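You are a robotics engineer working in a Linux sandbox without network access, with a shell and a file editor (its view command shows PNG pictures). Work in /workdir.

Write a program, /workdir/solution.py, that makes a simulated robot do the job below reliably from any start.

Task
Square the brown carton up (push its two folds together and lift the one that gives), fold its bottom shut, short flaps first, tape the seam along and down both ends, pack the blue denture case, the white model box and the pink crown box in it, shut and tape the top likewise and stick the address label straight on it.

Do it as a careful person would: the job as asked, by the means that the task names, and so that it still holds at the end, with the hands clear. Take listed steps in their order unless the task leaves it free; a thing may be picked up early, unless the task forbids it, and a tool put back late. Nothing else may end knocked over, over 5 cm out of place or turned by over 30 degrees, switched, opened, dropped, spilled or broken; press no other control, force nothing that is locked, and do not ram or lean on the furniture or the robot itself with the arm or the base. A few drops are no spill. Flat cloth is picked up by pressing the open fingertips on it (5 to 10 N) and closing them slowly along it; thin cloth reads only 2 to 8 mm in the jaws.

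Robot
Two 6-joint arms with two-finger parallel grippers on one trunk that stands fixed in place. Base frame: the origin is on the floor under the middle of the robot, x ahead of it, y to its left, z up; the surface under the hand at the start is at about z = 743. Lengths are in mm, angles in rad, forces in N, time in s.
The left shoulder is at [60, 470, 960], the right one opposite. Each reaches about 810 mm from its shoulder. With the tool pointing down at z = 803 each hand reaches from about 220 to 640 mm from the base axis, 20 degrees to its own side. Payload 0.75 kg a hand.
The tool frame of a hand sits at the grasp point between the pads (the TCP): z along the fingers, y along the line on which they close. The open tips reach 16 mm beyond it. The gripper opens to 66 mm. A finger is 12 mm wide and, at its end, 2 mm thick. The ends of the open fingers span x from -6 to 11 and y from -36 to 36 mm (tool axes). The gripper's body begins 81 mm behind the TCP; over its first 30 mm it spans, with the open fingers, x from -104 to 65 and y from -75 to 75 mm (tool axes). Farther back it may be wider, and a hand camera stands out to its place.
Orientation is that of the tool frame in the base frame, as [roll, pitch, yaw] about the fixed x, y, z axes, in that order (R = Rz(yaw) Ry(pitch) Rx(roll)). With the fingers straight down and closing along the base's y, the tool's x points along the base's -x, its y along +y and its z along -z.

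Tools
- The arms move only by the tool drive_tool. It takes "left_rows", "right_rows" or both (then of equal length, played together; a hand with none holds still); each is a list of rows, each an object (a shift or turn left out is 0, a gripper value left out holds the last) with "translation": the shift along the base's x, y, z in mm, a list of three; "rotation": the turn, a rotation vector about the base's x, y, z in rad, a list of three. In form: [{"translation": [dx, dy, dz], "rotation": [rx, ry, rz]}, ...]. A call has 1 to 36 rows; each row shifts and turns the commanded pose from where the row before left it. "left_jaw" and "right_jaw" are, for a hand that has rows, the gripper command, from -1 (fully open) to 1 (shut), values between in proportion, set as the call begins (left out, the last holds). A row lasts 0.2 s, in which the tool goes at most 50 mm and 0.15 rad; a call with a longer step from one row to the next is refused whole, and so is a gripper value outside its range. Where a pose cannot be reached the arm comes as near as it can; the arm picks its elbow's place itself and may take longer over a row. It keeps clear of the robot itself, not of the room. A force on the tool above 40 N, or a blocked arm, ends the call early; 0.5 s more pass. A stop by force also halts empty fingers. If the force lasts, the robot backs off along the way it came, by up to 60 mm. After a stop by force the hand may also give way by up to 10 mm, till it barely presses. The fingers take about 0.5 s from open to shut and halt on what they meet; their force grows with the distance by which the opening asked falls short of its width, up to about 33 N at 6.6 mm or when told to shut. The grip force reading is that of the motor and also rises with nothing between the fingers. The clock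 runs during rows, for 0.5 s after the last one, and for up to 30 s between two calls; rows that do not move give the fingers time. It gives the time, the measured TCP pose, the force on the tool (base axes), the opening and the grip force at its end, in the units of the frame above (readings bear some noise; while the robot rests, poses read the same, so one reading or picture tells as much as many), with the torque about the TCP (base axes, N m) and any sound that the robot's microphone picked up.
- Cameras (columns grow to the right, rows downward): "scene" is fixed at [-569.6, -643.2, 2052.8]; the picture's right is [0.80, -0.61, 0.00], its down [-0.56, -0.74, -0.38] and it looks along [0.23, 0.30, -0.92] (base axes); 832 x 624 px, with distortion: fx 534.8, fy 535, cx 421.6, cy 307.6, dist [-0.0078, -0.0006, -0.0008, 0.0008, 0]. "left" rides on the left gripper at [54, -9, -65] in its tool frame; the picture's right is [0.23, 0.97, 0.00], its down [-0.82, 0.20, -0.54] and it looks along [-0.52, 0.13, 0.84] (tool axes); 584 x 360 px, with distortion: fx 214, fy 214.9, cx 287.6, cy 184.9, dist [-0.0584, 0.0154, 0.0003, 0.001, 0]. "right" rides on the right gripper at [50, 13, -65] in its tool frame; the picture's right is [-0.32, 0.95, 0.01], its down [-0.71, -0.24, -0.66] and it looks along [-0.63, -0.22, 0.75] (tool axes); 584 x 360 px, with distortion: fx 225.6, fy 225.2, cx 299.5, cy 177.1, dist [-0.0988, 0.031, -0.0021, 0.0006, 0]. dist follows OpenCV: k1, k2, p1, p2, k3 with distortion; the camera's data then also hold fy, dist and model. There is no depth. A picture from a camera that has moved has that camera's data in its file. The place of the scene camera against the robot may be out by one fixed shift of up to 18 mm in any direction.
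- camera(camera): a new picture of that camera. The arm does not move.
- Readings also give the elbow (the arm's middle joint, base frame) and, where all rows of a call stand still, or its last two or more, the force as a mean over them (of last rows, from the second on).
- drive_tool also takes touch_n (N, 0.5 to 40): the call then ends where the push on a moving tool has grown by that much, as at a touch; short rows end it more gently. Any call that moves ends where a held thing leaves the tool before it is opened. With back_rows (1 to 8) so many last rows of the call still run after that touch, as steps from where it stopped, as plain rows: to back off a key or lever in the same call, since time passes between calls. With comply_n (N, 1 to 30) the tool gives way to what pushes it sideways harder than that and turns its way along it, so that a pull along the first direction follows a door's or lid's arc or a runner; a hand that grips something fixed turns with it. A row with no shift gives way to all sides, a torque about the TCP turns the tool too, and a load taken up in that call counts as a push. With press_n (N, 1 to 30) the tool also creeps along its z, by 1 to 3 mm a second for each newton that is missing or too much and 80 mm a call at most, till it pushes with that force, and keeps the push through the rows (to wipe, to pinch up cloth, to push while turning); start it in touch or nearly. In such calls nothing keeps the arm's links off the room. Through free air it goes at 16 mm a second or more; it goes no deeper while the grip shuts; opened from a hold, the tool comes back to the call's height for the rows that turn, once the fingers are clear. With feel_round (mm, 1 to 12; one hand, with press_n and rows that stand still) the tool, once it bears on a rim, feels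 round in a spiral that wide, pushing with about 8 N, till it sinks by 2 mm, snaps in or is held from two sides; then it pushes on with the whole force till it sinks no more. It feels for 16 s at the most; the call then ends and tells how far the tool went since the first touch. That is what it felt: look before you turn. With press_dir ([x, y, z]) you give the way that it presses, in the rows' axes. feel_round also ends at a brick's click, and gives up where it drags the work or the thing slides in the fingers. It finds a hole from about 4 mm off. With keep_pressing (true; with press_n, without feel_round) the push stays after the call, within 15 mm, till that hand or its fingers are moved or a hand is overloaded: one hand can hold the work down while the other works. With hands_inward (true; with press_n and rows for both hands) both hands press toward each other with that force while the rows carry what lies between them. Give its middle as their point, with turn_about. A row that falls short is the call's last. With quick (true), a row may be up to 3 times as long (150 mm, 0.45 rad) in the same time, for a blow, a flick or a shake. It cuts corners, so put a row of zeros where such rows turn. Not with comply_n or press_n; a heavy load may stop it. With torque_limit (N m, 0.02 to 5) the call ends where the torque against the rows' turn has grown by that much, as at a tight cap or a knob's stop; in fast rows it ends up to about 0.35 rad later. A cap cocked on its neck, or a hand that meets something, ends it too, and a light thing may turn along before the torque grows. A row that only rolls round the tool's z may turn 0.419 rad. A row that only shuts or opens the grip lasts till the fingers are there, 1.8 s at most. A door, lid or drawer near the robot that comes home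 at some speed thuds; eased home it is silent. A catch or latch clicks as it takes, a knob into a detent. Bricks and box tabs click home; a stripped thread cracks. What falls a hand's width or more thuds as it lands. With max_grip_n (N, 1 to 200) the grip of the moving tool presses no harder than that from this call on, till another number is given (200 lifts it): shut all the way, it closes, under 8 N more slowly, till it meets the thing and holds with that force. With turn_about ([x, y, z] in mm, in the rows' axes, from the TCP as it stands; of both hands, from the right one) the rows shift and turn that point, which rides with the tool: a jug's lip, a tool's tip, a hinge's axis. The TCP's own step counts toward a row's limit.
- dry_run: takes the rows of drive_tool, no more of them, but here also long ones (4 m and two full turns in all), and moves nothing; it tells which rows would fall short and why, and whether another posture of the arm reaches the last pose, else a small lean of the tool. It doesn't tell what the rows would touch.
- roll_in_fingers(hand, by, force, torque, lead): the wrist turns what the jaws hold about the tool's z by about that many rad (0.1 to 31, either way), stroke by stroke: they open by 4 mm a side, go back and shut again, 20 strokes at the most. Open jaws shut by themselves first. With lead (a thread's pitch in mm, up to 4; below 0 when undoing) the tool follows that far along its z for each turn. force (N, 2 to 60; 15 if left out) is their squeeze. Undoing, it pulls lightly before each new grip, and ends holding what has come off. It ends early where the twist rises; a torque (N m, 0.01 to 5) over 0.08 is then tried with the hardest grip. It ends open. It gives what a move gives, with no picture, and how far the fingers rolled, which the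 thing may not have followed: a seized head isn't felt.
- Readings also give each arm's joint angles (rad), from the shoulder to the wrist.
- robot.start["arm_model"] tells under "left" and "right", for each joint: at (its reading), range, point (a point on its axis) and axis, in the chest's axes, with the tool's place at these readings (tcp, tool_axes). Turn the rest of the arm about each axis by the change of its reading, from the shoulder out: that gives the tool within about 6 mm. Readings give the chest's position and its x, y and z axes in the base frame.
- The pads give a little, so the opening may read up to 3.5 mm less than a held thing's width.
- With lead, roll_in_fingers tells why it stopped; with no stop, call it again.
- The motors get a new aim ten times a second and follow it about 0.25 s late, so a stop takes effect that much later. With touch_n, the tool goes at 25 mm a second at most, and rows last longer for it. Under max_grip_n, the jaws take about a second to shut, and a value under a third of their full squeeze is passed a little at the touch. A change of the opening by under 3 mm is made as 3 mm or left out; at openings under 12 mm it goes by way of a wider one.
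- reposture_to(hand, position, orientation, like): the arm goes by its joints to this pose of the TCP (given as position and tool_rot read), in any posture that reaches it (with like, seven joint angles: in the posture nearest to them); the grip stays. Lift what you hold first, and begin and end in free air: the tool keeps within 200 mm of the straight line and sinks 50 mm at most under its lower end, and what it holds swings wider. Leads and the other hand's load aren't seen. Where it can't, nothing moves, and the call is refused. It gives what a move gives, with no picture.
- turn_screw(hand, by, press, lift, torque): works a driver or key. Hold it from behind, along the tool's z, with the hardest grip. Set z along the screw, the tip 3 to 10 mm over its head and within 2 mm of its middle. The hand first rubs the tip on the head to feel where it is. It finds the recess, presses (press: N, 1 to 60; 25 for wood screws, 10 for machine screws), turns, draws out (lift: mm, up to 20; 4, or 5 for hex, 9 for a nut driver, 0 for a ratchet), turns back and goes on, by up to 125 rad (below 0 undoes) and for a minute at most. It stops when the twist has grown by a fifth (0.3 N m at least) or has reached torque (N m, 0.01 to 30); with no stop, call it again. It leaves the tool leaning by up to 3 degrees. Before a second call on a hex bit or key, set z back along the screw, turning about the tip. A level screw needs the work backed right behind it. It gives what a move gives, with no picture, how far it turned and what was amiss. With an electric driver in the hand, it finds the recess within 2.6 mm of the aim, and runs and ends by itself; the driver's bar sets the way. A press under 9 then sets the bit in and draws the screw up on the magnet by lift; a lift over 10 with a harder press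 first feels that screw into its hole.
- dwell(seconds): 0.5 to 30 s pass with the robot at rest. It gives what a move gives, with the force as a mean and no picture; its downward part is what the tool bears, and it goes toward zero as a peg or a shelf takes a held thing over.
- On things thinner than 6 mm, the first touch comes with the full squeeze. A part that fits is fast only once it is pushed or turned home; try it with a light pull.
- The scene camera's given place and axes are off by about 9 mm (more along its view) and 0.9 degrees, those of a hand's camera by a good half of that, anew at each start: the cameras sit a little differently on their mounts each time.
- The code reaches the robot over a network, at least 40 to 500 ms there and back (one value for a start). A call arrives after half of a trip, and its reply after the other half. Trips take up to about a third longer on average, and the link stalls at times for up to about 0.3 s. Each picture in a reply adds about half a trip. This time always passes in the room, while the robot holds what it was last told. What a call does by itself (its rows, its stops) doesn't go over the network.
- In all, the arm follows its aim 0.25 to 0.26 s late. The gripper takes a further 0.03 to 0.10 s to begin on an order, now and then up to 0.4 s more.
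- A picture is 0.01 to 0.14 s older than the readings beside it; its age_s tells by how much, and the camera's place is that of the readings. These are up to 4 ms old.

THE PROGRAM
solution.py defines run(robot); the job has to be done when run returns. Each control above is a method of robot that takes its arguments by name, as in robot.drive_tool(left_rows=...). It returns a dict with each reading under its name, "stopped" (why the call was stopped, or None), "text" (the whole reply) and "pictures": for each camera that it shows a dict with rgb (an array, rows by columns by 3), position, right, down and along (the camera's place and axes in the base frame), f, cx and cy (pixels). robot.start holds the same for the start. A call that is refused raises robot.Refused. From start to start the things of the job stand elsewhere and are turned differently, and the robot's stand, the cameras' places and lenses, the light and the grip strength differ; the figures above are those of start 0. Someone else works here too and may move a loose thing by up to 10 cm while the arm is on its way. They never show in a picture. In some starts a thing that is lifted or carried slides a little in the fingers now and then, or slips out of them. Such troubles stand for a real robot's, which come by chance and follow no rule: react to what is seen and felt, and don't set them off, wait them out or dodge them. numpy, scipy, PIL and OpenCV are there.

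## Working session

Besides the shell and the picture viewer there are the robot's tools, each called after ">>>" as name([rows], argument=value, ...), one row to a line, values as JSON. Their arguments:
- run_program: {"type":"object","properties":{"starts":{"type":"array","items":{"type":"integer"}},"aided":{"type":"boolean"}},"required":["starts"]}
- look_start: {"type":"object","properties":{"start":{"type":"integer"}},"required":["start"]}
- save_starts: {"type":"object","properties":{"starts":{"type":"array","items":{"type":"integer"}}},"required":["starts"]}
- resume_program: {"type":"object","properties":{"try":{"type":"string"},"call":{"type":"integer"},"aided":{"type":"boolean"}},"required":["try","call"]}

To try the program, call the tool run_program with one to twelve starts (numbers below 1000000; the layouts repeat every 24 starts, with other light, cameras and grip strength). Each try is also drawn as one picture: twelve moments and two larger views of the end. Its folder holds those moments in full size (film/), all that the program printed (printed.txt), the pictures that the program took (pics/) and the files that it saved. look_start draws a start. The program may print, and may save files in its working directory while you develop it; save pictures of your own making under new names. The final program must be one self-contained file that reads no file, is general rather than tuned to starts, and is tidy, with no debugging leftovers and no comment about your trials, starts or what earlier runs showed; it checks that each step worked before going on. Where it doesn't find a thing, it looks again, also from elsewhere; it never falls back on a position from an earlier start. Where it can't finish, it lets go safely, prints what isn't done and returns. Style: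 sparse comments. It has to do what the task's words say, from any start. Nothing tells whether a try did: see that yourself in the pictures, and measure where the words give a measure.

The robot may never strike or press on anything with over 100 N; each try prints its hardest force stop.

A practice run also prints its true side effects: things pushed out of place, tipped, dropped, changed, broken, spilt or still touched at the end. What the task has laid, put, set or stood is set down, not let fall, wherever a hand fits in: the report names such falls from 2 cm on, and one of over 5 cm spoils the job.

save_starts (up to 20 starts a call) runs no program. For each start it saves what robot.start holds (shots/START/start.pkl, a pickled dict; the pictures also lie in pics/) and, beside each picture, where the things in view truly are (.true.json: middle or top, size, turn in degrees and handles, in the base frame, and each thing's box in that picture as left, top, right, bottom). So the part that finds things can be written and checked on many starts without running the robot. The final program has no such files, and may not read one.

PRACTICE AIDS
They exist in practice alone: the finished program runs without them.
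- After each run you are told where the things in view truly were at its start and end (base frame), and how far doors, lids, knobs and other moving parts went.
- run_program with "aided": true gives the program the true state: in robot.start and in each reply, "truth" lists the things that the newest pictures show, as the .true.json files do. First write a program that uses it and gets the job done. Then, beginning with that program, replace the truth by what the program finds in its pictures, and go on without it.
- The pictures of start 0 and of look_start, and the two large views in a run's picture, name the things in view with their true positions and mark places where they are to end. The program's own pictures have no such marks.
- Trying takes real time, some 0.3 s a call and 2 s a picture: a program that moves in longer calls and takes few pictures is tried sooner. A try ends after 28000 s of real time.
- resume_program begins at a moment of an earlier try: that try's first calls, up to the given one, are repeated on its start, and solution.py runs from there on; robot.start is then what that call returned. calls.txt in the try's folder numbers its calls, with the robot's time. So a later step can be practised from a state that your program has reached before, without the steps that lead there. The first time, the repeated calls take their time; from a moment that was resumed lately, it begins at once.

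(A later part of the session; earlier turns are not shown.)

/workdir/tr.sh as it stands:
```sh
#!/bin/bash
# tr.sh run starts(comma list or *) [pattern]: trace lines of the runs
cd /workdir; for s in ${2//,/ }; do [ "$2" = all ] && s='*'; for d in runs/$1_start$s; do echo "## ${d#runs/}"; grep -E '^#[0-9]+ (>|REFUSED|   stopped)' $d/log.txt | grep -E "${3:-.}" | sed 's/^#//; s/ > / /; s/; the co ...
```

```bash
cd /workdir; ./tr.sh 082 all 'trouble|FAILED|REFUSED|stopped'; cat src/j_tape.py
```

```text
## 082_start25
789 REFUSED reposture_to it found no way there; nothing moved
## 082_start27
## 082_start28
433 REFUSED reposture_to it found no way there; nothing moved
## 082_start29
495 trouble the blue denture case is not where it was ['<lambda>', 'bring_near', 'move_box', 'pick_up', 'confirm']
853 trouble the tape gun is not where it was ['<lambda>', 'tape_ends', 'take_gun', 'confirm']
## 082_start30
944 REFUSED reposture_to it found no way there; nothing moved
## 082_start33
287 trouble the tape gun is not where it was ['<lambda>', 'tape_ends', 'take_gun', 'confirm']
467    stopped in row 6 (right hand): the held thing left the tool
467 trouble a thing has slipped out of the right hand ['<lambda>', 'tape_ends', 'take_gun', 'move', 'play', 'note', 'note']
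948 REFUSED reposture_to it found no way there; nothing moved
954    stopped in row 23 (right hand): the force on the tool passed its limit at 40 N 
954 trouble stopped in row 23 (right hand): the force on the tool passed its limit at 40 N 
1001 trouble the tape gun is not to be seen ['<lambda>', 'search', 'locate']
1014 FAILED tape the tape does not cover the seam ['tape:1929']
## 082_start34
297 trouble the tape gun is not where it was ['<lambda>', 'tape_ends', 'take_gun', 'confirm']
916 REFUSED reposture_to it found no way there; nothing moved
## 082_start36
## 082_start38
## 082_start40
## 082_start46
599 REFUSED reposture_to it found no way there; nothing moved
725 REFUSED reposture_to it found no way there; nothing moved
819 trouble no free way for the right arm ['lay_gun', 'reach', 'go', 'route']
861 trouble no free way for the right arm ['lay_gun', 'reach', 'go', 'route']
903 trouble no free way for the right arm ['lay_gun', 'reach', 'go', 'route']
945 trouble no free way for the right arm ['lay_gun', 'reach', 'go', 'route']
988 trouble no free way for the right arm ['lay_gun', 'reach', 'go', 'route']
990 FAILED tape the tape does not cover the seam ['tape:1929']
## 082_start47
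449 trouble the tape gun is not where it was ['<lambda>', 'tape_ends', 'take_gun', 'confirm']
1602 FAILED tape the tape does not cover the seam ['tape:1929']

# ---------------------------------------------------------------- taping

def gun_arc(gun, angle, tilt, slip=-3, sunk=-4):
    """The hand that holds the lying gun up by its handle while its nose stays on the table."""
    drawn = np.clip(norm((gun.p - SHOULDER * (1, -1, 1))[:2]) - 560, 0, 140) * min(angle / 36, 1)
    return gun @ Pose(vec(10 - drawn, 36, -28) + ry(angle) @ vec(slip - 246, 0, 28 + sunk), pointing(tilt)).ahead(-13)


def gun_pose(rim, x, z, nose):
    """The gun with its roller at x and z in the plane of the seam, its nose swung from down toward the right end."""
    return rim @ Pose((x, 0, z), ry(90 - nose) @ rx(-90))


def tent_pose(rim, z):
    tilt = np.interp(norm((rim @ (-72, 0, 0) - SHOULDER)[:2]), (630, 720), (36, 54))
    return rim @ tip_at((-72, 0, z + 2), inward(-1, tilt), 8)


def rest_pose(rim, z=0):
    return rim @ tip_at((-15, -57, z + 2), inward(-1, 55, 55), 8)


SHOWN = 60, 85, -20


class Taping(Bench):
    def taping_ways(self, rim, x=HeldGun.x):
        stroke = ((-132, -43, -2), (-138, 20, -25), (30, 10, -30), SHOWN, (128, 10, -86), (114, -26, -88), (225, -20, -74))
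        grip = HeldGun.grip(x)
        return [{self.left: [tent_pose(rim, 60), tent_pose(rim, 0)], self.right: [gun_pose(rim, *s) @ grip for s in stroke]},
                {self.left: [rest_pose(rim, 60), rest_pose(rim)]}]

    def carry_gun(self, play=0):
        grips = [self.held.grip(changed(self.held.x, 3, self.held.x[3] + d)) for d in {-play, 0, play}]
        self.right.load = np.vstack([carried(grip.inv(), self.held.bulk) for grip in grips])

    def take_gun(self):
        """Stands the gun on its nose and lifts it by the end of its handle."""
        right, gun = self.right, self.gun
        self.held = HeldGun(right)
        if gun.name not in self.things:
            self.search(gun)

        def plan(tilts):
            place, roll = gun.level(gun.x), Pose(R=rz(180 * (gun.x[4] > 90)))
            arc = [gun_arc(place, a, np.interp(a, (0, 40, 90), tilts)) @ roll for a in range(0, 91, 10)]
            return [arc[0].raised(110), arc[0].raised(45)] + arc + [arc[-1].raised(60)]

        tilts, _ = choose(((5, 15, 49), (5, 10, 25), (0, 0, 0), (-5, -15, -35), (25, 35, 55)), lambda t: right.plan(plan(t))[0], 0)
        self.reach({right: plan(tilts)}, 46)
        for above in (45, 26):
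            self.move({right: plan(tilts)[2].raised(above)})
            self.confirm(gun, right)
        way = plan(tilts)
        for pose in (way[2].raised(26), way[2]):
            self.move({right: pose}, 10)
            self.settle(right)
        self.jaws({right: 0}, 4, max_grip_n=200)
        if not 15 < right.width < 30:
            self.jaws({right: 50})
            raise Failed('the fingers have missed the tape gun')
        del self.things[gun.name]
        right.least_width, gun.tumbled = 15, True
        for right.weight, part in ((3, way[3:7]), (0, way[7:-1]), (4.5, way[-1:])):
            self.move({right: part}, 18, hold=1)
        self.carry_gun(12 + abs(49 - tilts[-1] * cosd(gun.x[4])))
        self.station(self.left, y=350)

    def present_gun(self):
        """Holds the gun upright over the carton, or as near to it as the arm reaches. Returns the rim moved under it."""
        right, rim, grip = self.right, self.carton.rim, self.held.grip(self.held.x)
        shown = lambda place: gun_pose(place, *SHOWN) @ grip
        place, _ = choose((rim @ Pose((d, -d, 0)) for d in range(0, 121, 15)), lambda place: right.plan([shown(place)])[0])
        if norm(shown(place).p - right.goal.p) < 260 and shown(place).angle_to(right.goal) < 0.9:
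            self.guide(place, [SHOWN], step=25)
        else:
            self.go(right, right.plan([shown(place)] + self.taping_ways(rim)[0][right])[1][0])
        return place

    def swing_gun(self):
        """Tilts the hand until the gun's weight has swung it to an angle that suits the arm."""
        right, rim = self.right, self.carton.rim
        self.measure_gun()
        for more in range(27, 55, 5):
            short = HeldGun.x[3] - self.held.x[3]
            if abs(short) < 5 or abs(short) < 13 and right.plan(self.taping_ways(rim, self.held.x)[0][right])[0] > 8:
                break
            pivot = Pose(right.goal.ahead(-120).p, rim.R)
            tilted = pivot @ Pose(R=rx(short + more * np.sign(short))) @ pivot.inv() @ right.goal
            self.move({right: tilted.raised(30 * (short < 0))}, spin=0.06, hold=3)
            self.measure_gun()

    def lay_gun(self):
        """Sets the gun down on its nose at a slant and lowers its handle."""
        right, place, (slip, _, sunk, swing) = self.right, self.gun.pose(self.gun_home), self.held.x[:4]
        arcs = ([gun_arc(place, a, np.interp(a, (0, top), (last, swing - top)), slip, sunk) for a in np.linspace(top, 0, 15)]
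                for top in (70, 62, 54) for last in (40, 50, 30, 58, 20, 10, 0))
        right.load = NO_LOAD
        arc, margin = choose(arcs, lambda poses: self.margin({right: [poses[0].raised(55)] + poses}, gap=46), 15)
        trace('lay', round(margin), [round(deg(np.arccos(-p.R[2, 2]))) for p in (arc[0], arc[-1])])
        self.carry_gun(20)
        self.reach({right: [arc[0].raised(55)] + arc})
        self.settle(right, within=3)
        right.load = NO_LOAD
        for right.weight, part, step in ((3, arc[:1], 8), (1, arc[1:], 18)):
            self.move({right: part}, step, hold=1)
        right.unload()
        self.jaws({right: 46})
        self.lift(50, right)
        self.put(self.gun, self.gun_home)
        self.gun.tumbled = False

    def measure_gun(self):
        """Shows the gun to the left hand's camera."""
        place, views = self.present_gun(), []
        for attempt in range(3):
            views += self.look(place @ (40, 0, 135), [self.left], 370, attempt, (24, 16, 34))
            if attempt:
                x, share = self.held.find(views)
                trace('held', x.round(), round(share, 2), true_grip(self))
                if share > SURE:
                    self.held.x = x
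                    self.carry_gun()
                    self.present_gun()
                    return
        raise Failed('the tape gun is not to be seen in the hand')

    def guide(self, rim, stops, push=(0, 0), step=8, pry=None, hold=0):
        """Takes the roller through the stops. Returns what was heard."""
        if pry is not None:
            self.held.x[4] = pry
        grip, self.heard = self.held.grip(self.held.x), ''
        way = filled([self.right.goal @ grip.inv()] + [gun_pose(rim, *stop) for stop in stops], 500, 0.08)
        self.move({self.right: [gun @ grip for gun in way[1:]]}, step, hold=hold,
                  pushes={self.right: rim.R @ vec(push[0], 0, push[1])})
        return self.heard

    def stick(self, rim, clear, touching, push, pry):
        """Presses the roller on, a little to either side if need be, until the tape takes. Returns that line."""
        loose = self.held.x[4]
        for harder, y in ((1, 0), (1.2, 0), (1.15, 9), (1.15, -9)):
            line = rim @ Pose(EY * y)
            taken = 'rip' in self.guide(line, [clear], pry=loose) and harder > 1
            self.settle(self.right, within=2)
            if 'rip' in self.guide(line, [touching], vec(*push) * harder, 6, pry * harder, 4) or taken:
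                trace('stick', touching, harder, y)
                return line
        self.guide(rim, [clear], pry=loose)

    def stroke(self, line, *stops):
        """Rolls along the top, and again with more force if no tape is heard to come off."""
        for force in (9, 12):
            self.guide(line, stops[:1], (0, -force), 6, hold=2)
            if 'rip' in self.guide(line, stops[1:], (1, -force), 6) or force == 12:
                return
            trace('stroke again')
            self.guide(line, [changed(stop, 1, 45) for stop in stops[::-1]], step=14)

    def hold_flaps(self):
        left, rim = self.left, self.carton.rim
        self.reach({left: [tent_pose(rim, 75).ahead(-30), tent_pose(rim, 0)]}, OPEN)
        self.move({left: tent_pose(rim, 55)})
        self.settle(left)
        self.move({left: tent_pose(rim, 18)}, 6, pushes={left: -8 * UP})
        self.move({left: tent_pose(rim, 0)}, 6, pushes={left: -14 * UP}, gaps={left: 36}, hold=2)

    def hold_edge(self):
        left, rim = self.left, self.carton.rim
        self.reach({left: [rest_pose(rim, 30).ahead(-40), rest_pose(rim)]}, 14)
        self.move({left: rest_pose(rim, 16)})
        self.settle(left, within=2)
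        self.move({left: rest_pose(rim)}, 5, pushes={left: -14 * UP}, hold=1)

    def let_go(self):
        self.move({self.left: [self.left.goal.raised(25), self.left.goal.raised(50).ahead(-50)]}, 12, pushes={self.left: NONE})

    def tape_right(self):
        """Tapes from the middle of the seam over the right end and down."""
        rim = self.carton.rim
        self.hold_flaps()
        if line := self.stick(rim, (22, 35, -30), (22, 12, -30), (0, -7), -1):
            self.stroke(line, (22, 12, -30), (50, 12, -18), (96, 12, -18))
            self.guide(line, [(128, 16, -35), (132, 6, -82)], step=14, pry=-3)
            line = line @ Pose(-5 * EY)
            for z in (-24, -42, -60):
                self.guide(line, [(128, z, -82)])
                self.settle(self.right, within=2)
                self.guide(line, [(114, z, -82)], (-5, 0), 6, -6, 3)
                trace('wall', z, round(self.right.lag @ rim.R[:, 0]), self.heard)
                if self.right.lag @ rim.R[:, 0] < 3 or z == -60:
                    break
                self.guide(line, [(128, z, -82)], pry=-3)
            self.guide(line, [(114, max(z - 36, -76), -82)], (-6, 0), 4, hold=1)
            self.guide(rim, [(150, -45, -76), (225, -35, -68), (215, 70, -30)], step=14)
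        self.let_go()

    def tape_left(self):
        """Tapes up the left end and along the seam."""
        rim = self.carton.rim
        self.hold_edge()
        over = [(-100, 50, -28), (-138, 20, -25), (-138, -10, -15)]
        self.guide(rim, over, step=25)
        if line := self.stick(rim, (-132, -43, -6), (-114, -43, -4), (5, 0), 10):
            self.guide(line, [(-114, -10, -6)], (5, 0), 4, hold=1)
            trace('up', self.heard)
            self.guide(line, [(-124, -2, -12), (-114, 22, -16), (-92, 24, -16)], step=12, pry=1)
            self.settle(self.right, within=2)
            self.stroke(rim, (-90, 12, -16), (56, 12, -16))
            self.guide(rim, [(60, 60, -30), (180, 70, -30)], step=20)
        else:
            self.guide(rim, over[::-1], step=25)
        self.let_go()

    def bare_spots(self):
        """The places along the seam and down the ends, from the middle, that show no tape."""
        self.carton.taped = True
        self.put(self.carton, changed(self.carton.x, range(5, 9), 90))
        views, rim = self.locate_carton(), self.carton.rim
        for arm in self.free_arms():
            views += self.look(rim @ (-104 * arm.side, 0, -10), [arm], 290, 2, (40, 48, 32))
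        along = np.array([s for s in range(-144, 145, 4) if not 96 < abs(s) < 112])
        down = np.maximum(abs(along) - 104, 0)
        path = np.column_stack([np.clip(along, -104, 104), 0 * along, -down])
        normals = np.where(down[:, None] > 0, np.sign(along)[:, None] * EX, UP) @ rim.R.T
        votes = 0
        for view in views:
            tone, seen = view.pick(view.tone, rim @ (path + vec(-12, -6, 6, 12, -44, -36, 36, 44)[:, None, None] * EY))
            warmth, facing = tone[..., 1:].sum(-1), (unit(view.pose.p - rim @ path) * normals).sum(1)
            votes += seen.all(0) * np.maximum(facing, 0) ** 2 * (warmth[:4].mean(0) - warmth[4:].mean(0) - 0.2)
        self.carton.taped = (votes[abs(along) < 100] > 0).mean() > 0.28
        return along[votes <= 0]

    def tape_ends(self, ends):
        if not len(self.right.load):
            self.take_gun()
        for end in ends:
            self.swing_gun()
            self.locate_carton()
            (self.tape_right if end > 0 else self.tape_left)()
            if not self.carton.taped:
                trace('bare', self.bare_spots())
            if not self.carton.taped:
                raise Failed('the tape does not take')

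    def put_gun_away(self):
        self.attempt(self.measure_gun)
        if len(self.right.load):
            self.attempt(self.lay_gun)

    def tape(self):
        ends = [1, -1]
        for attempt in range(7):
            if self.attempt(lambda: self.tape_ends(ends)) or attempt % 2 and len(self.right.load):
                self.put_gun_away()
            if not len(self.right.load):
                self.attempt(lambda: self.search(self.gun))
                bare = self.bare_spots()
                trace('bare', bare)
                if not (ends := [end for end in (1, -1) if (end * (bare - 30) > 0).any()]):
                    break
        else:
            raise Failed('the tape does not cover the seam')
        astray = norm(wrap(self.gun.x - self.gun_home, 360)) > 30
        if self.gun.tumbled and astray and self.attempt(self.take_gun):
            self.put_gun_away()
```

```bash
cd /workdir && ./tr.sh 082 33,46,47 'bare|stick|wall|held|lay|up |stroke|trouble|step|tape' | cut -c1-140 | head -230
```

```text
## 082_start33
287 see tape 526 -358 775 26 0 0 0.32 [([491.0, -394.0, 779.0], 26.0)]
287 trouble the tape gun is not where it was ['<lambda>', 'tape_ends', 'take_gun', 'confirm']
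295 see tape 525 -367 772 27 0 0 0.72 [([491.0, -394.0, 779.0], 26.0)]
306 bare -144..-112 -96..96 112..144
310 see tape 529 -363 772 27 0 0 0.72 [([491.0, -394.0, 779.0], 26.0)]
313 see tape 533 -362 772 27 0 0 0.84 [([491.0, -394.0, 779.0], 26.0)]
332 held [  3.   1.  -4. 131.  -0.   1.] 0.79 true swing 131 pry -1 h [-4. -1.  8.]
341 held [  1.   2.  -5. 150.  -0.   0.] 0.74 true swing 150 pry -1 h [-1. -2. 11.]
358 stick (22, 12, -30) 1 0
363 wall -24 5 
367 wall -42 5 
371 wall -60 7 
383 bare -144..-112 -96..0 96..96 112..144
390 held [-10.   0.  -4. 157.  -8.   2.] 0.67 true swing 156 pry -9 h [ 6. -2. 13.]
399 held [ -9.  -0.  -1. 141.  -1.   1.] 0.74 true swing 141 pry -1 h [ 5. -1. 14.]
414 stick (-114, -43, -4) 1 0
415 up 
427 held [-14.   0.  -1. 143.  -1.   1.] 0.73 true swing 142 pry -1 h [12. -2. 17.]
428 lay 20 [73, 40]
443 see tape 524 -357 772 27 0 0 0.74 [([490.0, -384.0, 779.0], 26.0)]
454 bare -136..-112 92..96 112..144
458 see tape 529 -354 772 27 0 0 0.75 [([490.0, -384.0, 779.0], 26.0)]
461 see tape 531 -353 772 27 0 0 0.80 [([490.0, -384.0, 779.0], 26.0)]
467    stopped in row 6 (right hand): the held thing left the tool
467 trouble a thing has slipped out of the right hand ['<lambda>', 'tape_ends', 'take_gun', 'move', 'play', 'note', 'note']
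476 see tape 512 -371 773 28 -2 1 0.69 [([479.0, -399.0, 779.0], 27.0)]
488 bare -136..-112 92..96 112..144
492 see tape 516 -369 773 28 -2 1 0.72 [([479.0, -399.0, 779.0], 27.0)]
495 see tape 517 -368 773 28 -2 1 0.75 [([479.0, -399.0, 779.0], 27.0)]
511 held [ -1.  -0.   3. 127.  -1.   1.] 0.73 true swing 127 pry -1 h [ 3. -1.  6.]
520 held [ -2.   1.   1. 147.  -0.  -0.] 0.74 true swing 147 pry -1 h [ 5. -2.  7.]
535 stick (22, 12, -30) 1 0
540 wall -24 7 
544 wall -42 6 
548 wall -60 8 
558 held [ -4.   0.   3. 150.  -8.   4.] 0.71 true swing 150 pry -9 h [ 6. -1.  6.]
573 stick (-114, -43, -4) 1 0
574 up 
586 held [-10.   1.   5. 151.  -0.   1.] 0.72 true swing 151 pry -1 h [11. -2.  8.]
587 lay 24 [81, 40]
602 see tape 524 -358 772 27 0 0 0.74 [([491.0, -385.0, 779.0], 26.0)]
613 bare -116..-112 92..96 112..144
617 see tape 529 -354 772 27 0 0 0.81 [([491.0, -385.0, 779.0], 26.0)]
620 see tape 532 -353 772 27 0 0 0.82 [([491.0, -385.0, 779.0], 26.0)]
636 held [  2.   1.  -5. 129.  -0.   2.] 0.77 true swing 129 pry -0 h [-3. -1.  9.]
653 stick (22, 12, -30) 1 0
658 wall -24 -1 heard: snap, rip
668 held [  1.   0.  -5. 125.  -5.  -1.] 0.72 true swing 125 pry -6 h [-3. -1.  9.]
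677 held [  0.   0.  -4. 149.  -1.   0.] 0.65 true swing 149 pry -1 h [ 0. -1. 12.]
708 held [-18.   1.  -4. 153.  -0.   1.] 0.72 true swing 153 pry -1 h [15. -1. 19.]
709 lay 18 [83, 40]
725 see tape 525 -357 772 27 0 0 0.72 [([492.0, -384.0, 779.0], 26.0)]
736 bare -116..-112 92..96 112..116
740 see tape 530 -354 772 27 0 0 0.80 [([492.0, -384.0, 779.0], 26.0)]
743 see tape 533 -352 772 27 0 0 0.79 [([492.0, -384.0, 779.0], 26.0)]
758 held [  2.   1.  -4. 129.  -0.   1.] 0.8 true swing 129 pry -0 h [-3. -1.  8.]
776 stick (22, 12, -30) 1 0
782 wall -24 -3 heard: snap, rip
792 held [  1.   1.  -4. 125.  -5.  -1.] 0.73 true swing 125 pry -6 h [-1. -1.  9.]
801 held [  0.   2.  -4. 150.  -1.  -1.] 0.77 true swing 149 pry -1 h [ 1. -2. 11.]
835 held [-18.   1.  -3. 152.  -1.   1.] 0.74 true swing 153 pry -1 h [15. -2. 18.]
836 lay 19 [82, 40]
851 see tape 525 -357 772 27 0 0 0.76 [([491.0, -384.0, 779.0], 26.0)]
862 bare -116..-112 92..96 112..116
866 see tape 530 -353 772 27 0 0 0.78 [([491.0, -384.0, 779.0], 26.0)]
869 see tape 533 -352 772 27 0 0 0.81 [([491.0, -384.0, 779.0], 26.0)]
885 held [  2.   1.  -3. 132.  -0.   1.] 0.75 true swing 132 pry -1 h [-1. -1.  8.]
901 stick (22, 12, -30) 1 0
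906 wall -24 -3 heard: snap, rip
916 held [  1.   0.  -3. 130.  -6.   1.] 0.74 true swing 130 pry -6 h [-1. -1.  9.]
932 stick (-114, -43, -4) 1 0
933 up heard: rip, rip
945 held [ -6.   0.  -3. 129.  -1.   1.] 0.77 true swing 130 pry -1 h [ 3. -1. 15.]
946 lay 19 [59, 40]
954 trouble stopped in row 23 (right hand): the force on the tool passed its limit at 40 N 
964 see tape 391 -511 776 11 2 2 0.00 [([421.0, -339.0, 799.0], -52.0)]
967 see tape 435 -343 774 -86 -1 -1 0.15 [([421.0, -339.0, 799.0], -52.0)]
998 see tape 542 187 777 -92 -1 1 0.15 [([421.0, -339.0, 799.0], -52.0)]
1001 see tape 538 191 773 -82 179 -0 0.15 [([421.0, -339.0, 799.0], -52.0)]
1001 trouble the tape gun is not to be seen ['<lambda>', 'search', 'locate']
1014 bare 92..96 112..116
1014 FAILED tape the tape does not cover the seam ['tape:1929']
## 082_start46
497 see tape 469 -274 759 17 0 0 0.76 [([433.0, -297.0, 759.0], 15.0)]
500 see tape 470 -274 759 16 0 0 0.79 [([433.0, -297.0, 759.0], 15.0)]
516 held [ -4.   0.  -5. 130.  -0.   0.] 0.66 true swing 130 pry 0 h [ 4. -5. 15.]
525 held [ -3.  -0.  -4. 144.   0.   0.] 0.67 true swing 144 pry 1 h [ 5. -5. 15.]
541 stick (22, 12, -30) 1 0
547 wall -24 -5 heard: snap, rip
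559 bare -144..-112 -96..-4 96..96 112..144
566 held [ -6.   0.  -6. 145.  -8.   3.] 0.64 true swing 145 pry -8 h [ 7. -6. 16.]
582 stick (-114, -43, -4) 1 0
583 up 
596 held [-12.  -0.  -6. 146.   0.   1.] 0.66 true swing 146 pry 0 h [12. -4. 20.]
597 lay 18 [76, 40]
615 see tape 474 -270 756 17 0 0 0.69 [([435.0, -293.0, 759.0], 15.0)]
626 bare -136..-112 92..96 112..120
630 see tape 474 -269 756 17 0 0 0.69 [([435.0, -293.0, 759.0], 15.0)]
633 see tape 475 -269 756 17 0 0 0.63 [([435.0, -293.0, 759.0], 15.0)]
650 held [ -1.  -0.  -8. 125.  -0.   1.] 0.66 true swing 125 pry 0 h [-1. -4. 13.]
659 held [ -2.   0.  -6. 142.  -0.   0.] 0.65 true swing 141 pry -1 h [ 4. -4. 17.]
675 stick (22, 12, -30) 1 0
681 wall -24 -4 heard: rip
691 held [ -2.  -0.  -8. 143.  -7.   2.] 0.63 true swing 143 pry -7 h [ 2. -4. 16.]
706 stick (-114, -43, -4) 1 0
707 up 
722 held [-10.  -0.  -8. 144.  -0.   1.] 0.61 true swing 144 pry -1 h [ 9. -4. 21.]
723 lay 16 [74, 40]
740 see tape 474 -269 756 17 0 0 0.72 [([435.0, -293.0, 759.0], 16.0)]
751 bare -136..-112
755 see tape 474 -269 756 17 0 0 0.66 [([435.0, -293.0, 759.0], 16.0)]
758 see tape 475 -269 756 17 0 0 0.61 [([435.0, -293.0, 759.0], 16.0)]
778 held [ -2.   0.  -7. 121.  -0.   1.] 0.68 true swing 121 pry -0 h [ 1. -4. 13.]
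787 held [  1.   0.  -4. 140.   0.   0.] 0.61 true swing 139 pry -0 h [ 3. -4. 13.]
803 stick (-114, -43, -4) 1 0
804 up heard: rip
818 held [ -4.  -0.  -4. 141.   0.   1.] 0.68 true swing 140 pry 0 h [ 6. -4. 15.]
819 lay 20 [71, 40]
819 trouble no free way for the right arm ['lay_gun', 'reach', 'go', 'route']
828 held [ -5.   0.  -5. 141.   1.   1.] 0.62 true swing 140 pry 0 h [ 7. -4. 16.]
844 stick (-114, -43, -4) 1 0
845 up heard: rip
860 held [-10.   1.  -5. 141.   1.   1.] 0.63 true swing 141 pry 0 h [10. -5. 19.]
861 lay 19 [71, 40]
861 trouble no free way for the right arm ['lay_gun', 'reach', 'go', 'route']
870 held [-11.   0.  -5. 142.   0.   1.] 0.63 true swing 142 pry 0 h [11. -5. 19.]
887 stick (-114, -43, -4) 1 0
888 up heard: rip
902 held [-21.  -1.  -5. 142.  -1.   0.] 0.61 true swing 142 pry -1 h [19. -5. 25.]
903 lay 20 [72, 30]
903 trouble no free way for the right arm ['lay_gun', 'reach', 'go', 'route']
912 held [-21.   1.  -6. 142.  -1.   0.] 0.65 true swing 142 pry -1 h [19. -5. 25.]
929 stick (-114, -43, -4) 1 0
930 up 
944 held [-25.  -0.  -5. 143.   0.   1.] 0.63 true swing 143 pry -0 h [22. -4. 27.]
945 lay 20 [73, 30]
945 trouble no free way for the right arm ['lay_gun', 'reach', 'go', 'route']
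954 held [-25.   0.  -5. 143.   0.   1.] 0.63 true swing 143 pry -0 h [23. -5. 28.]
973 stick (-114, -43, -4) 1 0
974 up 
987 held [-30.  -1.  -4. 143.  -0.   1.] 0.62 true swing 143 pry -0 h [26. -4. 30.]
988 lay 20 [73, 30]
988 trouble no free way for the right arm ['lay_gun', 'reach', 'go', 'route']
990 FAILED tape the tape does not cover the seam ['tape:1929']
## 082_start47
321 see tape 608 -288 766 50 0 0 0.71 [([587.0, -325.0, 764.0], 49.0)]
324 see tape 609 -287 766 50 0 0 0.76 [([587.0, -325.0, 764.0], 49.0)]
341 held [ -6.  -0.   2. 127.  -1.   1.] 0.72 true swing 128 pry -1 h [ 9. -3. 14.]
350 held [ -5.   1.   2. 142.  -1.   1.] 0.68 true swing 142 pry -1 h [10. -3. 14.]
366 stick (22, 12, -30) 1 0
371 wall -24 2 heard: rip
383 bare -144..-112 -96..0 112..144
390 held [ -6.   0.   2. 142.  -7.   2.] 0.68 true swing 142 pry -7 h [ 9. -4. 12.]
404 stick (-114, -43, -4) 1 0
405 up 
418 held [-18.  -0.   3. 141.  -2.   1.] 0.71 true swing 141 pry -2 h [20. -3. 20.]
419 lay 14 [71, 40]
434 see tape 608 -298 763 51 0 0 0.54 [([585.0, -335.0, 764.0], 50.0)]
445 bare -136..-112
449 see tape 609 -293 763 52 0 0 0.39 [([585.0, -335.0, 764.0], 50.0)]
449 trouble the tape gun is not where it was ['<lambda>', 'tape_ends', 'take_gun', 'confirm']
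457 see tape 608 -298 763 51 0 0 0.55 [([585.0, -335.0, 764.0], 50.0)]
468 bare -140..-112
472 see tape 608 -293 763 52 0 0 0.50 [([585.0, -335.0, 764.0], 50.0)]
475 see tape 609 -291 763 52 0 0 0.60 [([585.0, -335.0, 764.0], 50.0)]
493 held [ -2.   1.  -3. 117.  -0.   2.] 0.79 true swing 118 pry -1 h [ 2. -3. 14.]
502 held [ -2.   0.  -2. 144.  -1.  -0.] 0.69 true swing 144 pry -1 h [ 4. -3. 16.]
517 stick (-114, -43, -4) 1 0
518 up heard: rip
531 held [ -7.   1.  -5. 144.  -1.   1.] 0.7 true swing 144 pry -1 h [ 7. -3. 19.]
532 lay 6 [74, 40]
547 see tape 608 -297 763 51 0 0 0.56 [([584.0, -334.0, 764.0], 50.0)]
558 bare
558 == tape cpu 83
588 == lay_on_side cpu 85
618 pack relay blue  left 10 [340.   5.] 29
691 pack relay white left 10 [340.   5.] 24
752 pack relay pink  left 33 [340.   5.] 9
937 see tape 608 -292 763 53 0 0 0.54 [([584.0, -334.0, 764.0], 50.0)]
940 see tape 609 -290 763 53 0 0 0.67 [([584.0, -334.0, 764.0], 50.0)]
956 held [  1.   1.  -3. 116.  -0.   1.] 0.77 true swing 116 pry -1 h [ 0. -3. 12.]
965 held [  1.   1.  -3. 140.  -0.   0.] 0.71 true swing 140 pry -1 h [ 2. -3. 15.]
981 stick (22, 12, -30) 1 0
987 wall -24 0 heard: rip
999 bare -132..-112 -96..0 112..144
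1006 held [ -0.   0.  -5. 142.  -8.   2.] 0.69 true swing 142 pry -8 h [ 1. -2. 15.]
1023 stick (-114, -43, -4) 1 0
1024 up 
1028 stroke again
1040 held [-11.   1.  -3. 143.  -1.   1.] 0.73 true swing 143 pry -1 h [11. -3. 21.]
1041 lay 9 [73, 40]
1056 see tape 610 -297 763 51 0 0 0.61 [([585.0, -334.0, 764.0], 49.0)]
1067 bare -132..-112 -96..-4
1071 see tape 609 -292 763 52 0 0 0.48 [([585.0, -334.0, 764.0], 49.0)]
1074 see tape 611 -289 763 52 0 0 0.69 [([585.0, -334.0, 764.0], 49.0)]
1092 held [  1.   1.  -3. 116.  -1.   1.] 0.79 true swing 116 pry -1 h [ 1. -3. 11.]
1101 held [  1.   1.  -2. 143.  -0.  -0.] 0.65 true swing 143 pry -1 h [ 3. -3. 14.]
1116 stick (-114, -43, -4) 1 0
1117 up 
1130 held [ -5.   0.  -2. 143.  -1.   1.] 0.74 true swing 144 pry -1 h [ 6. -3. 15.]
1131 lay 3 [81, 50]
1148 see tape 611 -295 763 51 0 0 0.57 [([588.0, -331.0, 764.0], 50.0)]
1159 bare -132..-112
1163 see tape 611 -290 763 52 0 0 0.46 [([588.0, -331.0, 764.0], 50.0)]
1166 see tape 612 -288 763 52 0 0 0.66 [([588.0, -331.0, 764.0], 50.0)]
1182 held [  1.   1.  -3. 116.  -1.   1.] 0.77 true swing 117 pry -1 h [ 0. -3. 13.]
1191 held [  1.   1.  -3. 143.  -0.  -0.] 0.69 true swing 144 pry -1 h [ 3. -3. 15.]
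1206 stick (-114, -43, -4) 1 0
1207 up 
1220 held [ -5.   1.  -3. 143.  -1.   1.] 0.75 true swing 144 pry -1 h [ 6. -3. 17.]
1221 lay 3 [73, 50]
1236 see tape 609 -296 764 51 0 0 0.56 [([585.0, -333.0, 764.0], 50.0)]
1247 bare -132..-112
1251 see tape 609 -291 764 52 0 0 0.55 [([585.0, -333.0, 764.0], 50.0)]
1254 see tape 609 -290 764 52 0 0 0.68 [([585.0, -333.0, 764.0], 50.0)]
1272 held [ -2.   2.  -2. 117.  -0.   1.] 0.82 true swing 118 pry -1 h [ 4. -3. 14.]
1281 held [ -2.   1.  -0. 142.  -1.   0.] 0.65 true swing 142 pry -0 h [ 5. -3. 14.]
1296 stick (-114, -43, -4) 1 0
1297 up 
1310 held [ -7.   0.  -1. 143.  -1.   1.] 0.71 true swing 143 pry -1 h [10. -4. 16.]
1311 lay 5 [73, 50]
1326 see tape 610 -298 763 51 0 0 0.59 [([587.0, -335.0, 764.0], 50.0)]
1337 bare -132..-112
1341 see tape 611 -293 763 52 0 0 0.45 [([587.0, -335.0, 764.0], 50.0)]
1344 see tape 611 -291 763 53 0 0 0.56 [([587.0, -335.0, 764.0], 50.0)]
1359 held [  1.   1.  -2. 117.  -0.   1.] 0.8 true swing 117 pry -1 h [ 2. -3. 11.]
1368 held [  0.   1.  -0. 142.  -1.  -0.] 0.68 true swing 142 pry -1 h [ 5. -3. 13.]
1383 stick (-114, -43, -4) 1 0
1384 up 
```

```bash
cd /workdir && ./tr.sh 082 25,27,28,29,30,34,36,38,40 'bare|stick|wall|up |stroke' | cut -c1-70 | awk '/^##/{printf "\n%s: ", $2; next}{printf "%s | ", $0}' | sed 's/stick (22, 12, -30)/T/g; s/stick (-114, -43, -4)/W/g; s/heard: //g'; echo; cat src/z_dev.py; ls runs/082_start33 runs/082_start33/pics | head -30
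```

```text
082_start25: 337 T 1.2 0 | 342 wall -24 -3 rip | 354 bare -144..-112 -96..16 112..144 | 378 W 1 0 | 379 up rip, rip | 418 bare | 733 T 1 0 | 739 wall -24 -4 rip | 751 bare -132..-112 -96..-4 112..144 | 772 W 1 0 | 773 up rip, rip | 815 bare | 883 == stick_label cpu 123 | 
082_start27: 326 T 1.2 0 | 332 wall -24 2 rip | 344 bare -144..-112 -96..0 112..144 | 367 W 1 0 | 368 up rip | 409 bare | 844 T 1 0 | 849 wall -24 0 rip | 861 bare -132..-112 -96..0 112..144 | 883 W 1 0 | 884 up rip, rip | 924 bare | 992 == stick_label cpu 135 | 
082_start28: 373 T 1 0 | 380 wall -24 0 rip | 392 bare -144..-112 -96..0 112..144 | 416 W 1 0 | 417 up rip, rip | 459 bare | 860 T 1 0 | 866 wall -24 0 rip | 878 bare -132..-112 -96..0 112..144 | 900 W 1 0 | 901 up  | 942 bare | 1011 == stick_label cpu 126 | 
082_start29: 344 T 1 0 | 351 wall -24 -2 rip | 363 bare -144..-112 -96..0 112..144 | 386 W 1 0 | 387 up rip, rip | 426 bare | 872 bare -132..-112 -96..96 112..132 | 923 T 1 0 | 930 wall -24 -7 rip | 942 bare -132..-112 -96..-4 112..144 | 965 W 1 0 | 966 up rip | 1005 bare | 1072 == stick_label cpu 135 | 
082_start30: 374 T 1 0 | 380 wall -24 -5 rip | 392 bare -144..-112 -96..0 112..144 | 414 W 1 0 | 415 up rip, rip | 457 bare | 829 T 1 0 | 836 wall -24 -5 rip | 848 bare -132..-112 -96..0 112..144 | 871 W 1 0 | 872 up rip, rip | 915 bare | 982 == stick_label cpu 138 | 
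082_start34: 316 bare -144..-112 -96..96 112..144 | 363 T 1 0 | 368 wall -24 0 rip | 380 bare -144..-112 -96..-4 112..144 | 403 W 1 0 | 404 up rip | 445 bare | 766 T 1 0 | 772 wall -24 -1 rip | 784 bare -132..-112 -96..-4 112..144 | 806 W 1 0 | 807 up  | 849 bare -132..-112 | 900 W 1 0 | 901 up rip | 943 bare | 1006 == stick_label cpu 117 | 
082_start36: 358 T 1 0 | 364 wall -24 -6 rip | 376 bare -144..-112 -96..0 112..144 | 398 W 1 0 | 399 up rip, rip | 438 bare | 777 T 1 0 | 784 wall -24 -6 rip | 796 bare -132..-112 -96..0 112..144 | 819 W 1 0 | 820 up rip, rip | 859 bare | 921 == stick_label cpu 127 | 
082_start38: 324 T 1 0 | 331 wall -24 -5 rip | 343 bare -144..-112 -96..0 112..144 | 366 W 1 0 | 367 up rip, rip | 407 bare | 789 T 1 0 | 795 wall -24 -5 rip | 807 bare -132..-112 -96..0 112..144 | 830 W 1 0 | 831 up rip, rip | 871 bare | 938 == stick_label cpu 123 | 
082_start40: 332 T 1 0 | 338 wall -24 -4 rip | 350 bare -144..-112 -96..0 112..144 | 373 W 1 0 | 374 up  | 414 bare | 756 T 1 0 | 762 wall -24 -4 rip | 774 bare -132..-112 -96..0 112..144 | 796 W 1 0 | 797 up rip, rip | 836 bare | 903 == stick_label cpu 121 | 
import pickle, time, os, sys, traceback
np.set_printoptions(precision=1, suppress=True, linewidth=170)
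class Spy:
    def __init__(s, robot, n=0, T=None):
        s.r = robot; s.start = robot.start; s.Refused = robot.Refused; s.n = n; s.T = T or {}; s.now = {}; s.fresh = set(); s.t0 = time.time()
        s.note(robot.start); s.last = robot.start; s.file = open('log.txt', 'w')
    def note(s, o):
        if o.get('truth') is not None:
            s.now = {t['name']: t for t in o['truth']}; s.T.update(s.now); s.fresh |= set(s.now)
    def log(s, *a): print('#%d' % s.n, *a, file=s.file, flush=True)
    def __getattr__(s, name):
        if name.startswith('__'): raise AttributeError(name)
        def f(**kw):
            s.n += 1
            try: o = getattr(s.r, name)(**kw)
            except s.Refused as e:
                s.log('REFUSED', name, e); raise
            s.note(o)
            if name in ('drive_tool', 'reposture_to'):
                s.last = o; s.fresh = set()
                extra = [l for l in o['text'].split('\n') if l and not l.startswith(('left_', 'right_', 'left joints', 'right joints', 'chest', 'time', 'stops so far'))]
                if extra: s.log('  ', ' | '.join(extra)[:200])
            return o
        return f
    def state(s):
        out = []
        for n, t in s.now.items():
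            if 'carton' in n and 'leaflet' not in n and 'inside' not in n and t.get('size', [0])[0] < 250:
                n = ''.join('k' if w == 'back' else w[0] for w in n.split()[2:] if w != 'flap') or 'C'
                if n in ('kw', 'rw') or abs(t.get('now', 9)) < 2: continue
                out.append('%s=%d' % (n, t['now']) if 'now' in t else '%s=%s y%d t%d' % (n, [int(v) for v in t['centre']], t['yaw'], t['tilt']))
        return ' '.join(sorted(out))
class Pk(pickle.Pickler):
    def persistent_id(s, o):
        if isinstance(o, type) and globals().get(o.__name__) is o and o is not Rotation: return o.__name__
        if isinstance(o, Spy): return '@robot'
class Un(pickle.Unpickler):
    def persistent_load(s, n): return globals().get('spy') if n == '@robot' else globals()[n]
def dump(o, name):
    with open(name, 'wb') as f: Pk(f, 4).dump(o)
def undump(name):
    o = Un(open(name, 'rb')).load(); job = o[0] if isinstance(o, tuple) else o
    if isinstance(job, Job) and not hasattr(job, 'gun_home'):
        job.gun_home, job.in_hand = job.gun.x, None; job.packed = {b: vec(39 * s, 0, 0) for b, s in getattr(job, 'packed', {}).items()}
        for a in job.arms: a.least_width = -1
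        for b, (s, r, p, d) in zip(job.boxes, (((83,57,38),8,(.625,.425,0),(3,4,2)),((78,54,46),0,(1,.3,.35),0),((45,37,25),4.5,(.74,.415,0),(0,1,2)))):
            b.size, b.radius, b.patch, b.tumbled, b.upright = vec(*s), r, p, False, True; b.x[4:] += d
    if isinstance(job, Job) and job.gun.x is not None and len(job.gun.x) == 4:
        job.gun.x = vec(*job.gun.x, 0, 0); job.gun_home = job.gun.x if job.gun_home is None else vec(*job.gun_home[:4], 0, 0)
        if hasattr(job, 'held'): job.held.x = job.held.x - vec(0, 0, 4 * ('x' in job.held.__dict__), 0, 0, 0)
    if isinstance(job, Job):
        for a in job.arms: a.__dict__.setdefault('adrift', False)
    return o
def trace(*a):
    if 'spy' not in globals(): return print(*a)
    if a[0] == 'bare': a = ('bare', *['%d..%d' % (g[0], g[-1]) for g in np.split(a[1], np.flatnonzero(np.diff(a[1]) > 4) + 1) if len(g)])
    spy.log('>', *a)
    if a[0] == 'FAILED': print(spy.n, *a)
View.__getstate__ = lambda s: {k: v for k, v in s.__dict__.items() if k not in ('tone', 'lines', 'features')}
def instrument():
    acc, pic = Bench.accept, Bench.pictures
    def accept(s, thing, x, score):
        if s.space is not None or score < .5: trace('see', thing.name.split()[0], ' '.join('%.0f' % v for v in x), '%.2f' % score, spy.state() if thing is s.carton else [(t['centre'], t['yaw']) for n, t in spy.now.items() if n.endswith(thing.name)])
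        return acc(s, thing, x, score)
    def pictures(s, *arms):
        v = pic(s, *arms); spy.now = {k: spy.T[k] for k in spy.fresh}
        if s.space is not None: dump((s, v, spy.now), 'v%d.pkl' % spy.n)
        return v
    note0 = Rig.note; map0 = Bench.map_table
    Bench.map_table = lambda s, views: (dump((s, views, spy.T, None), 'views.pkl'), map0(s, views))
    def note(s, reply, moved):
        goals = {a: a.goal for a in moved}; push = {a: a.push for a in moved}; ok = note0(s, reply, moved)
        if moved and s.space is not None:
            C = frame(s.carton.x) if s.carton.lying else s.carton.rim; I = lambda v: ','.join('%.0f' % k for k in v)
            at = [f for f in traceback.extract_stack() if f.name not in Rig.__dict__ and f.name[0] != '<'][-1]
            spy.log('%s:%d' % (at.name, at.lineno), *['%s tip %s lag %s push %s F %s w%.0f' % (a.name[0].upper(), I(C.inv() @ (a.pose @ (2.5, 0, 16))), I(C.R.T @ (goals[a].p - a.pose.p)), I(C.R.T @ push[a]), I(C.R.T @ a.force), a.width) for a in moved])
        return ok
    Bench.accept, Bench.pictures, Rig.note = accept, pictures, note
def dev(robot, steps, state=None):
    global spy
    spy = Spy(robot); instrument()
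    if state: job, spy.n, spy.T = undump('/workdir/runs/%s.pkl' % state)
    else: job = Job(spy)
    for step in steps.split():
        try: eval('job.' + step + '()' * ('(' not in step))
        except Failed as e: trace('FAILED', step, e, [f.name + ':%d' % f.lineno for f in traceback.extract_tb(e.__traceback__)[2:]]); dump((job, spy.n, spy.T), 'fail.pkl'); break
        dump((job, spy.n, spy.T), '%d.pkl' % spy.n); trace('==', step, 'cpu %.0f' % time.process_time())
    return job
def true_grip(job):
    t = spy.now.get('red tape gun') if 'spy' in globals() else None
    if not t: return ''
    c, h = job.right.pose.inv() @ vec(*t['centre']), job.right.pose.inv() @ vec(*t['handles'][0]); d = c - h
    return 'true swing %.0f pry %.0f h %s' % (deg(np.arctan2(d[2], -d[0])), deg(np.arcsin(d[1] / norm(d)) - np.arctan2(17, 93)), h.round())
runs/082_start33:
120.pkl
183.pkl
213.pkl
283.pkl
calls.txt
fail.pkl
film
film.png
log.txt
pics
printed.txt
solution.py
v1001.pkl
v1008.pkl
v1011.pkl
v1014.pkl
v125.pkl
v137.pkl
v150.pkl
v183.pkl
v208.pkl
v213.pkl
v230.pkl
v266.pkl
v283.pkl
v287.pkl
v292.pkl
v295.pkl
v300.pkl
```

```bash
cd /workdir; cat walls.py; cat env.py
```

```text
"""walls.py RUN/vN ... : rectified end walls + top from bare_spots views"""
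exec(open('/workdir/env.py').read())
def strip(job,view):
    rim=job.carton.rim; s=np.arange(-175,176,1.0); y=np.arange(-50,51,1.0)
    down=np.maximum(abs(s)-104,0); path=np.column_stack([np.clip(s,-104,104),0*s,-down])
    n=np.where(down[:,None]>0,np.sign(s)[:,None]*EX,UP)@rim.R.T
    im,seen=view.pick(view.rgb.astype(np.float32),rim@(path+y[::-1,None,None]*EY))
    f=(unit(view.pose.p-rim@path)*n).sum(1)
    return im*(seen&(f>0.15))[...,None],f*seen.all(0)
def strips(run,n):
    import glob
    ns=sorted(int(f.split('/v')[-1][:-4]) for f in glob.glob(f'runs/{run}/v[0-9]*.pkl')); ns=[k for k in ns if k<=n][-2:]
    out=[]
    for k in ns:
        job,views,_=undump(f'runs/{run}/v{k}.pkl'); out+=[strip(job,v) for v in views]
    ims,fs=map(np.array,zip(*out)); best=fs.argmax(0); im=np.ascontiguousarray(ims[best,:,np.arange(len(best))].transpose(1,0,2)).clip(0,255).astype(np.uint8)
    for s in (-144,-124,-104,0,104,124,144): im[:6,175+s]=255
    cv2.putText(im,f'{run[9:]}/{n}',(140,96),0,0.45,(255,255,255)); return im
if __name__=='__main__':
    sheet([strips(f'{sys.argv[1]}_start{a.split("/")[0]}',int(a.split('/')[1])) for a in sys.argv[2:]],3)
import glob as _g
for _f in sorted(_g.glob('/workdir/src/[a-z]_*.py')): exec(compile(open(_f).read(),_f,'exec'))
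def sheet(ims,cols,scale=1,out='/workdir/v/a.png'):
    ims=[cv2.resize(i,None,fx=scale,fy=scale,interpolation=cv2.INTER_AREA if scale<1 else cv2.INTER_CUBIC) for i in ims]
    h=max(i.shape[0] for i in ims)+2; w=max(i.shape[1] for i in ims)+2
    M=np.zeros((h*((len(ims)-1)//cols+1),w*cols,3),np.uint8)
    for k,i in enumerate(ims): M[k//cols*h:k//cols*h+i.shape[0],k%cols*w:k%cols*w+i.shape[1]]=i
    cv2.imwrite(out,M[...,::-1])
```

```bash
cd /workdir && export OMP_NUM_THREADS=1 && python3 walls.py 082 33/383 33/454 33/613 33/736 33/862 33/1014 46/559 46/626 46/751 47/445 47/558 47/1067 47/1159 47/1602 34/849 34/943 28/942 40/414
```

```text
(no output)
```

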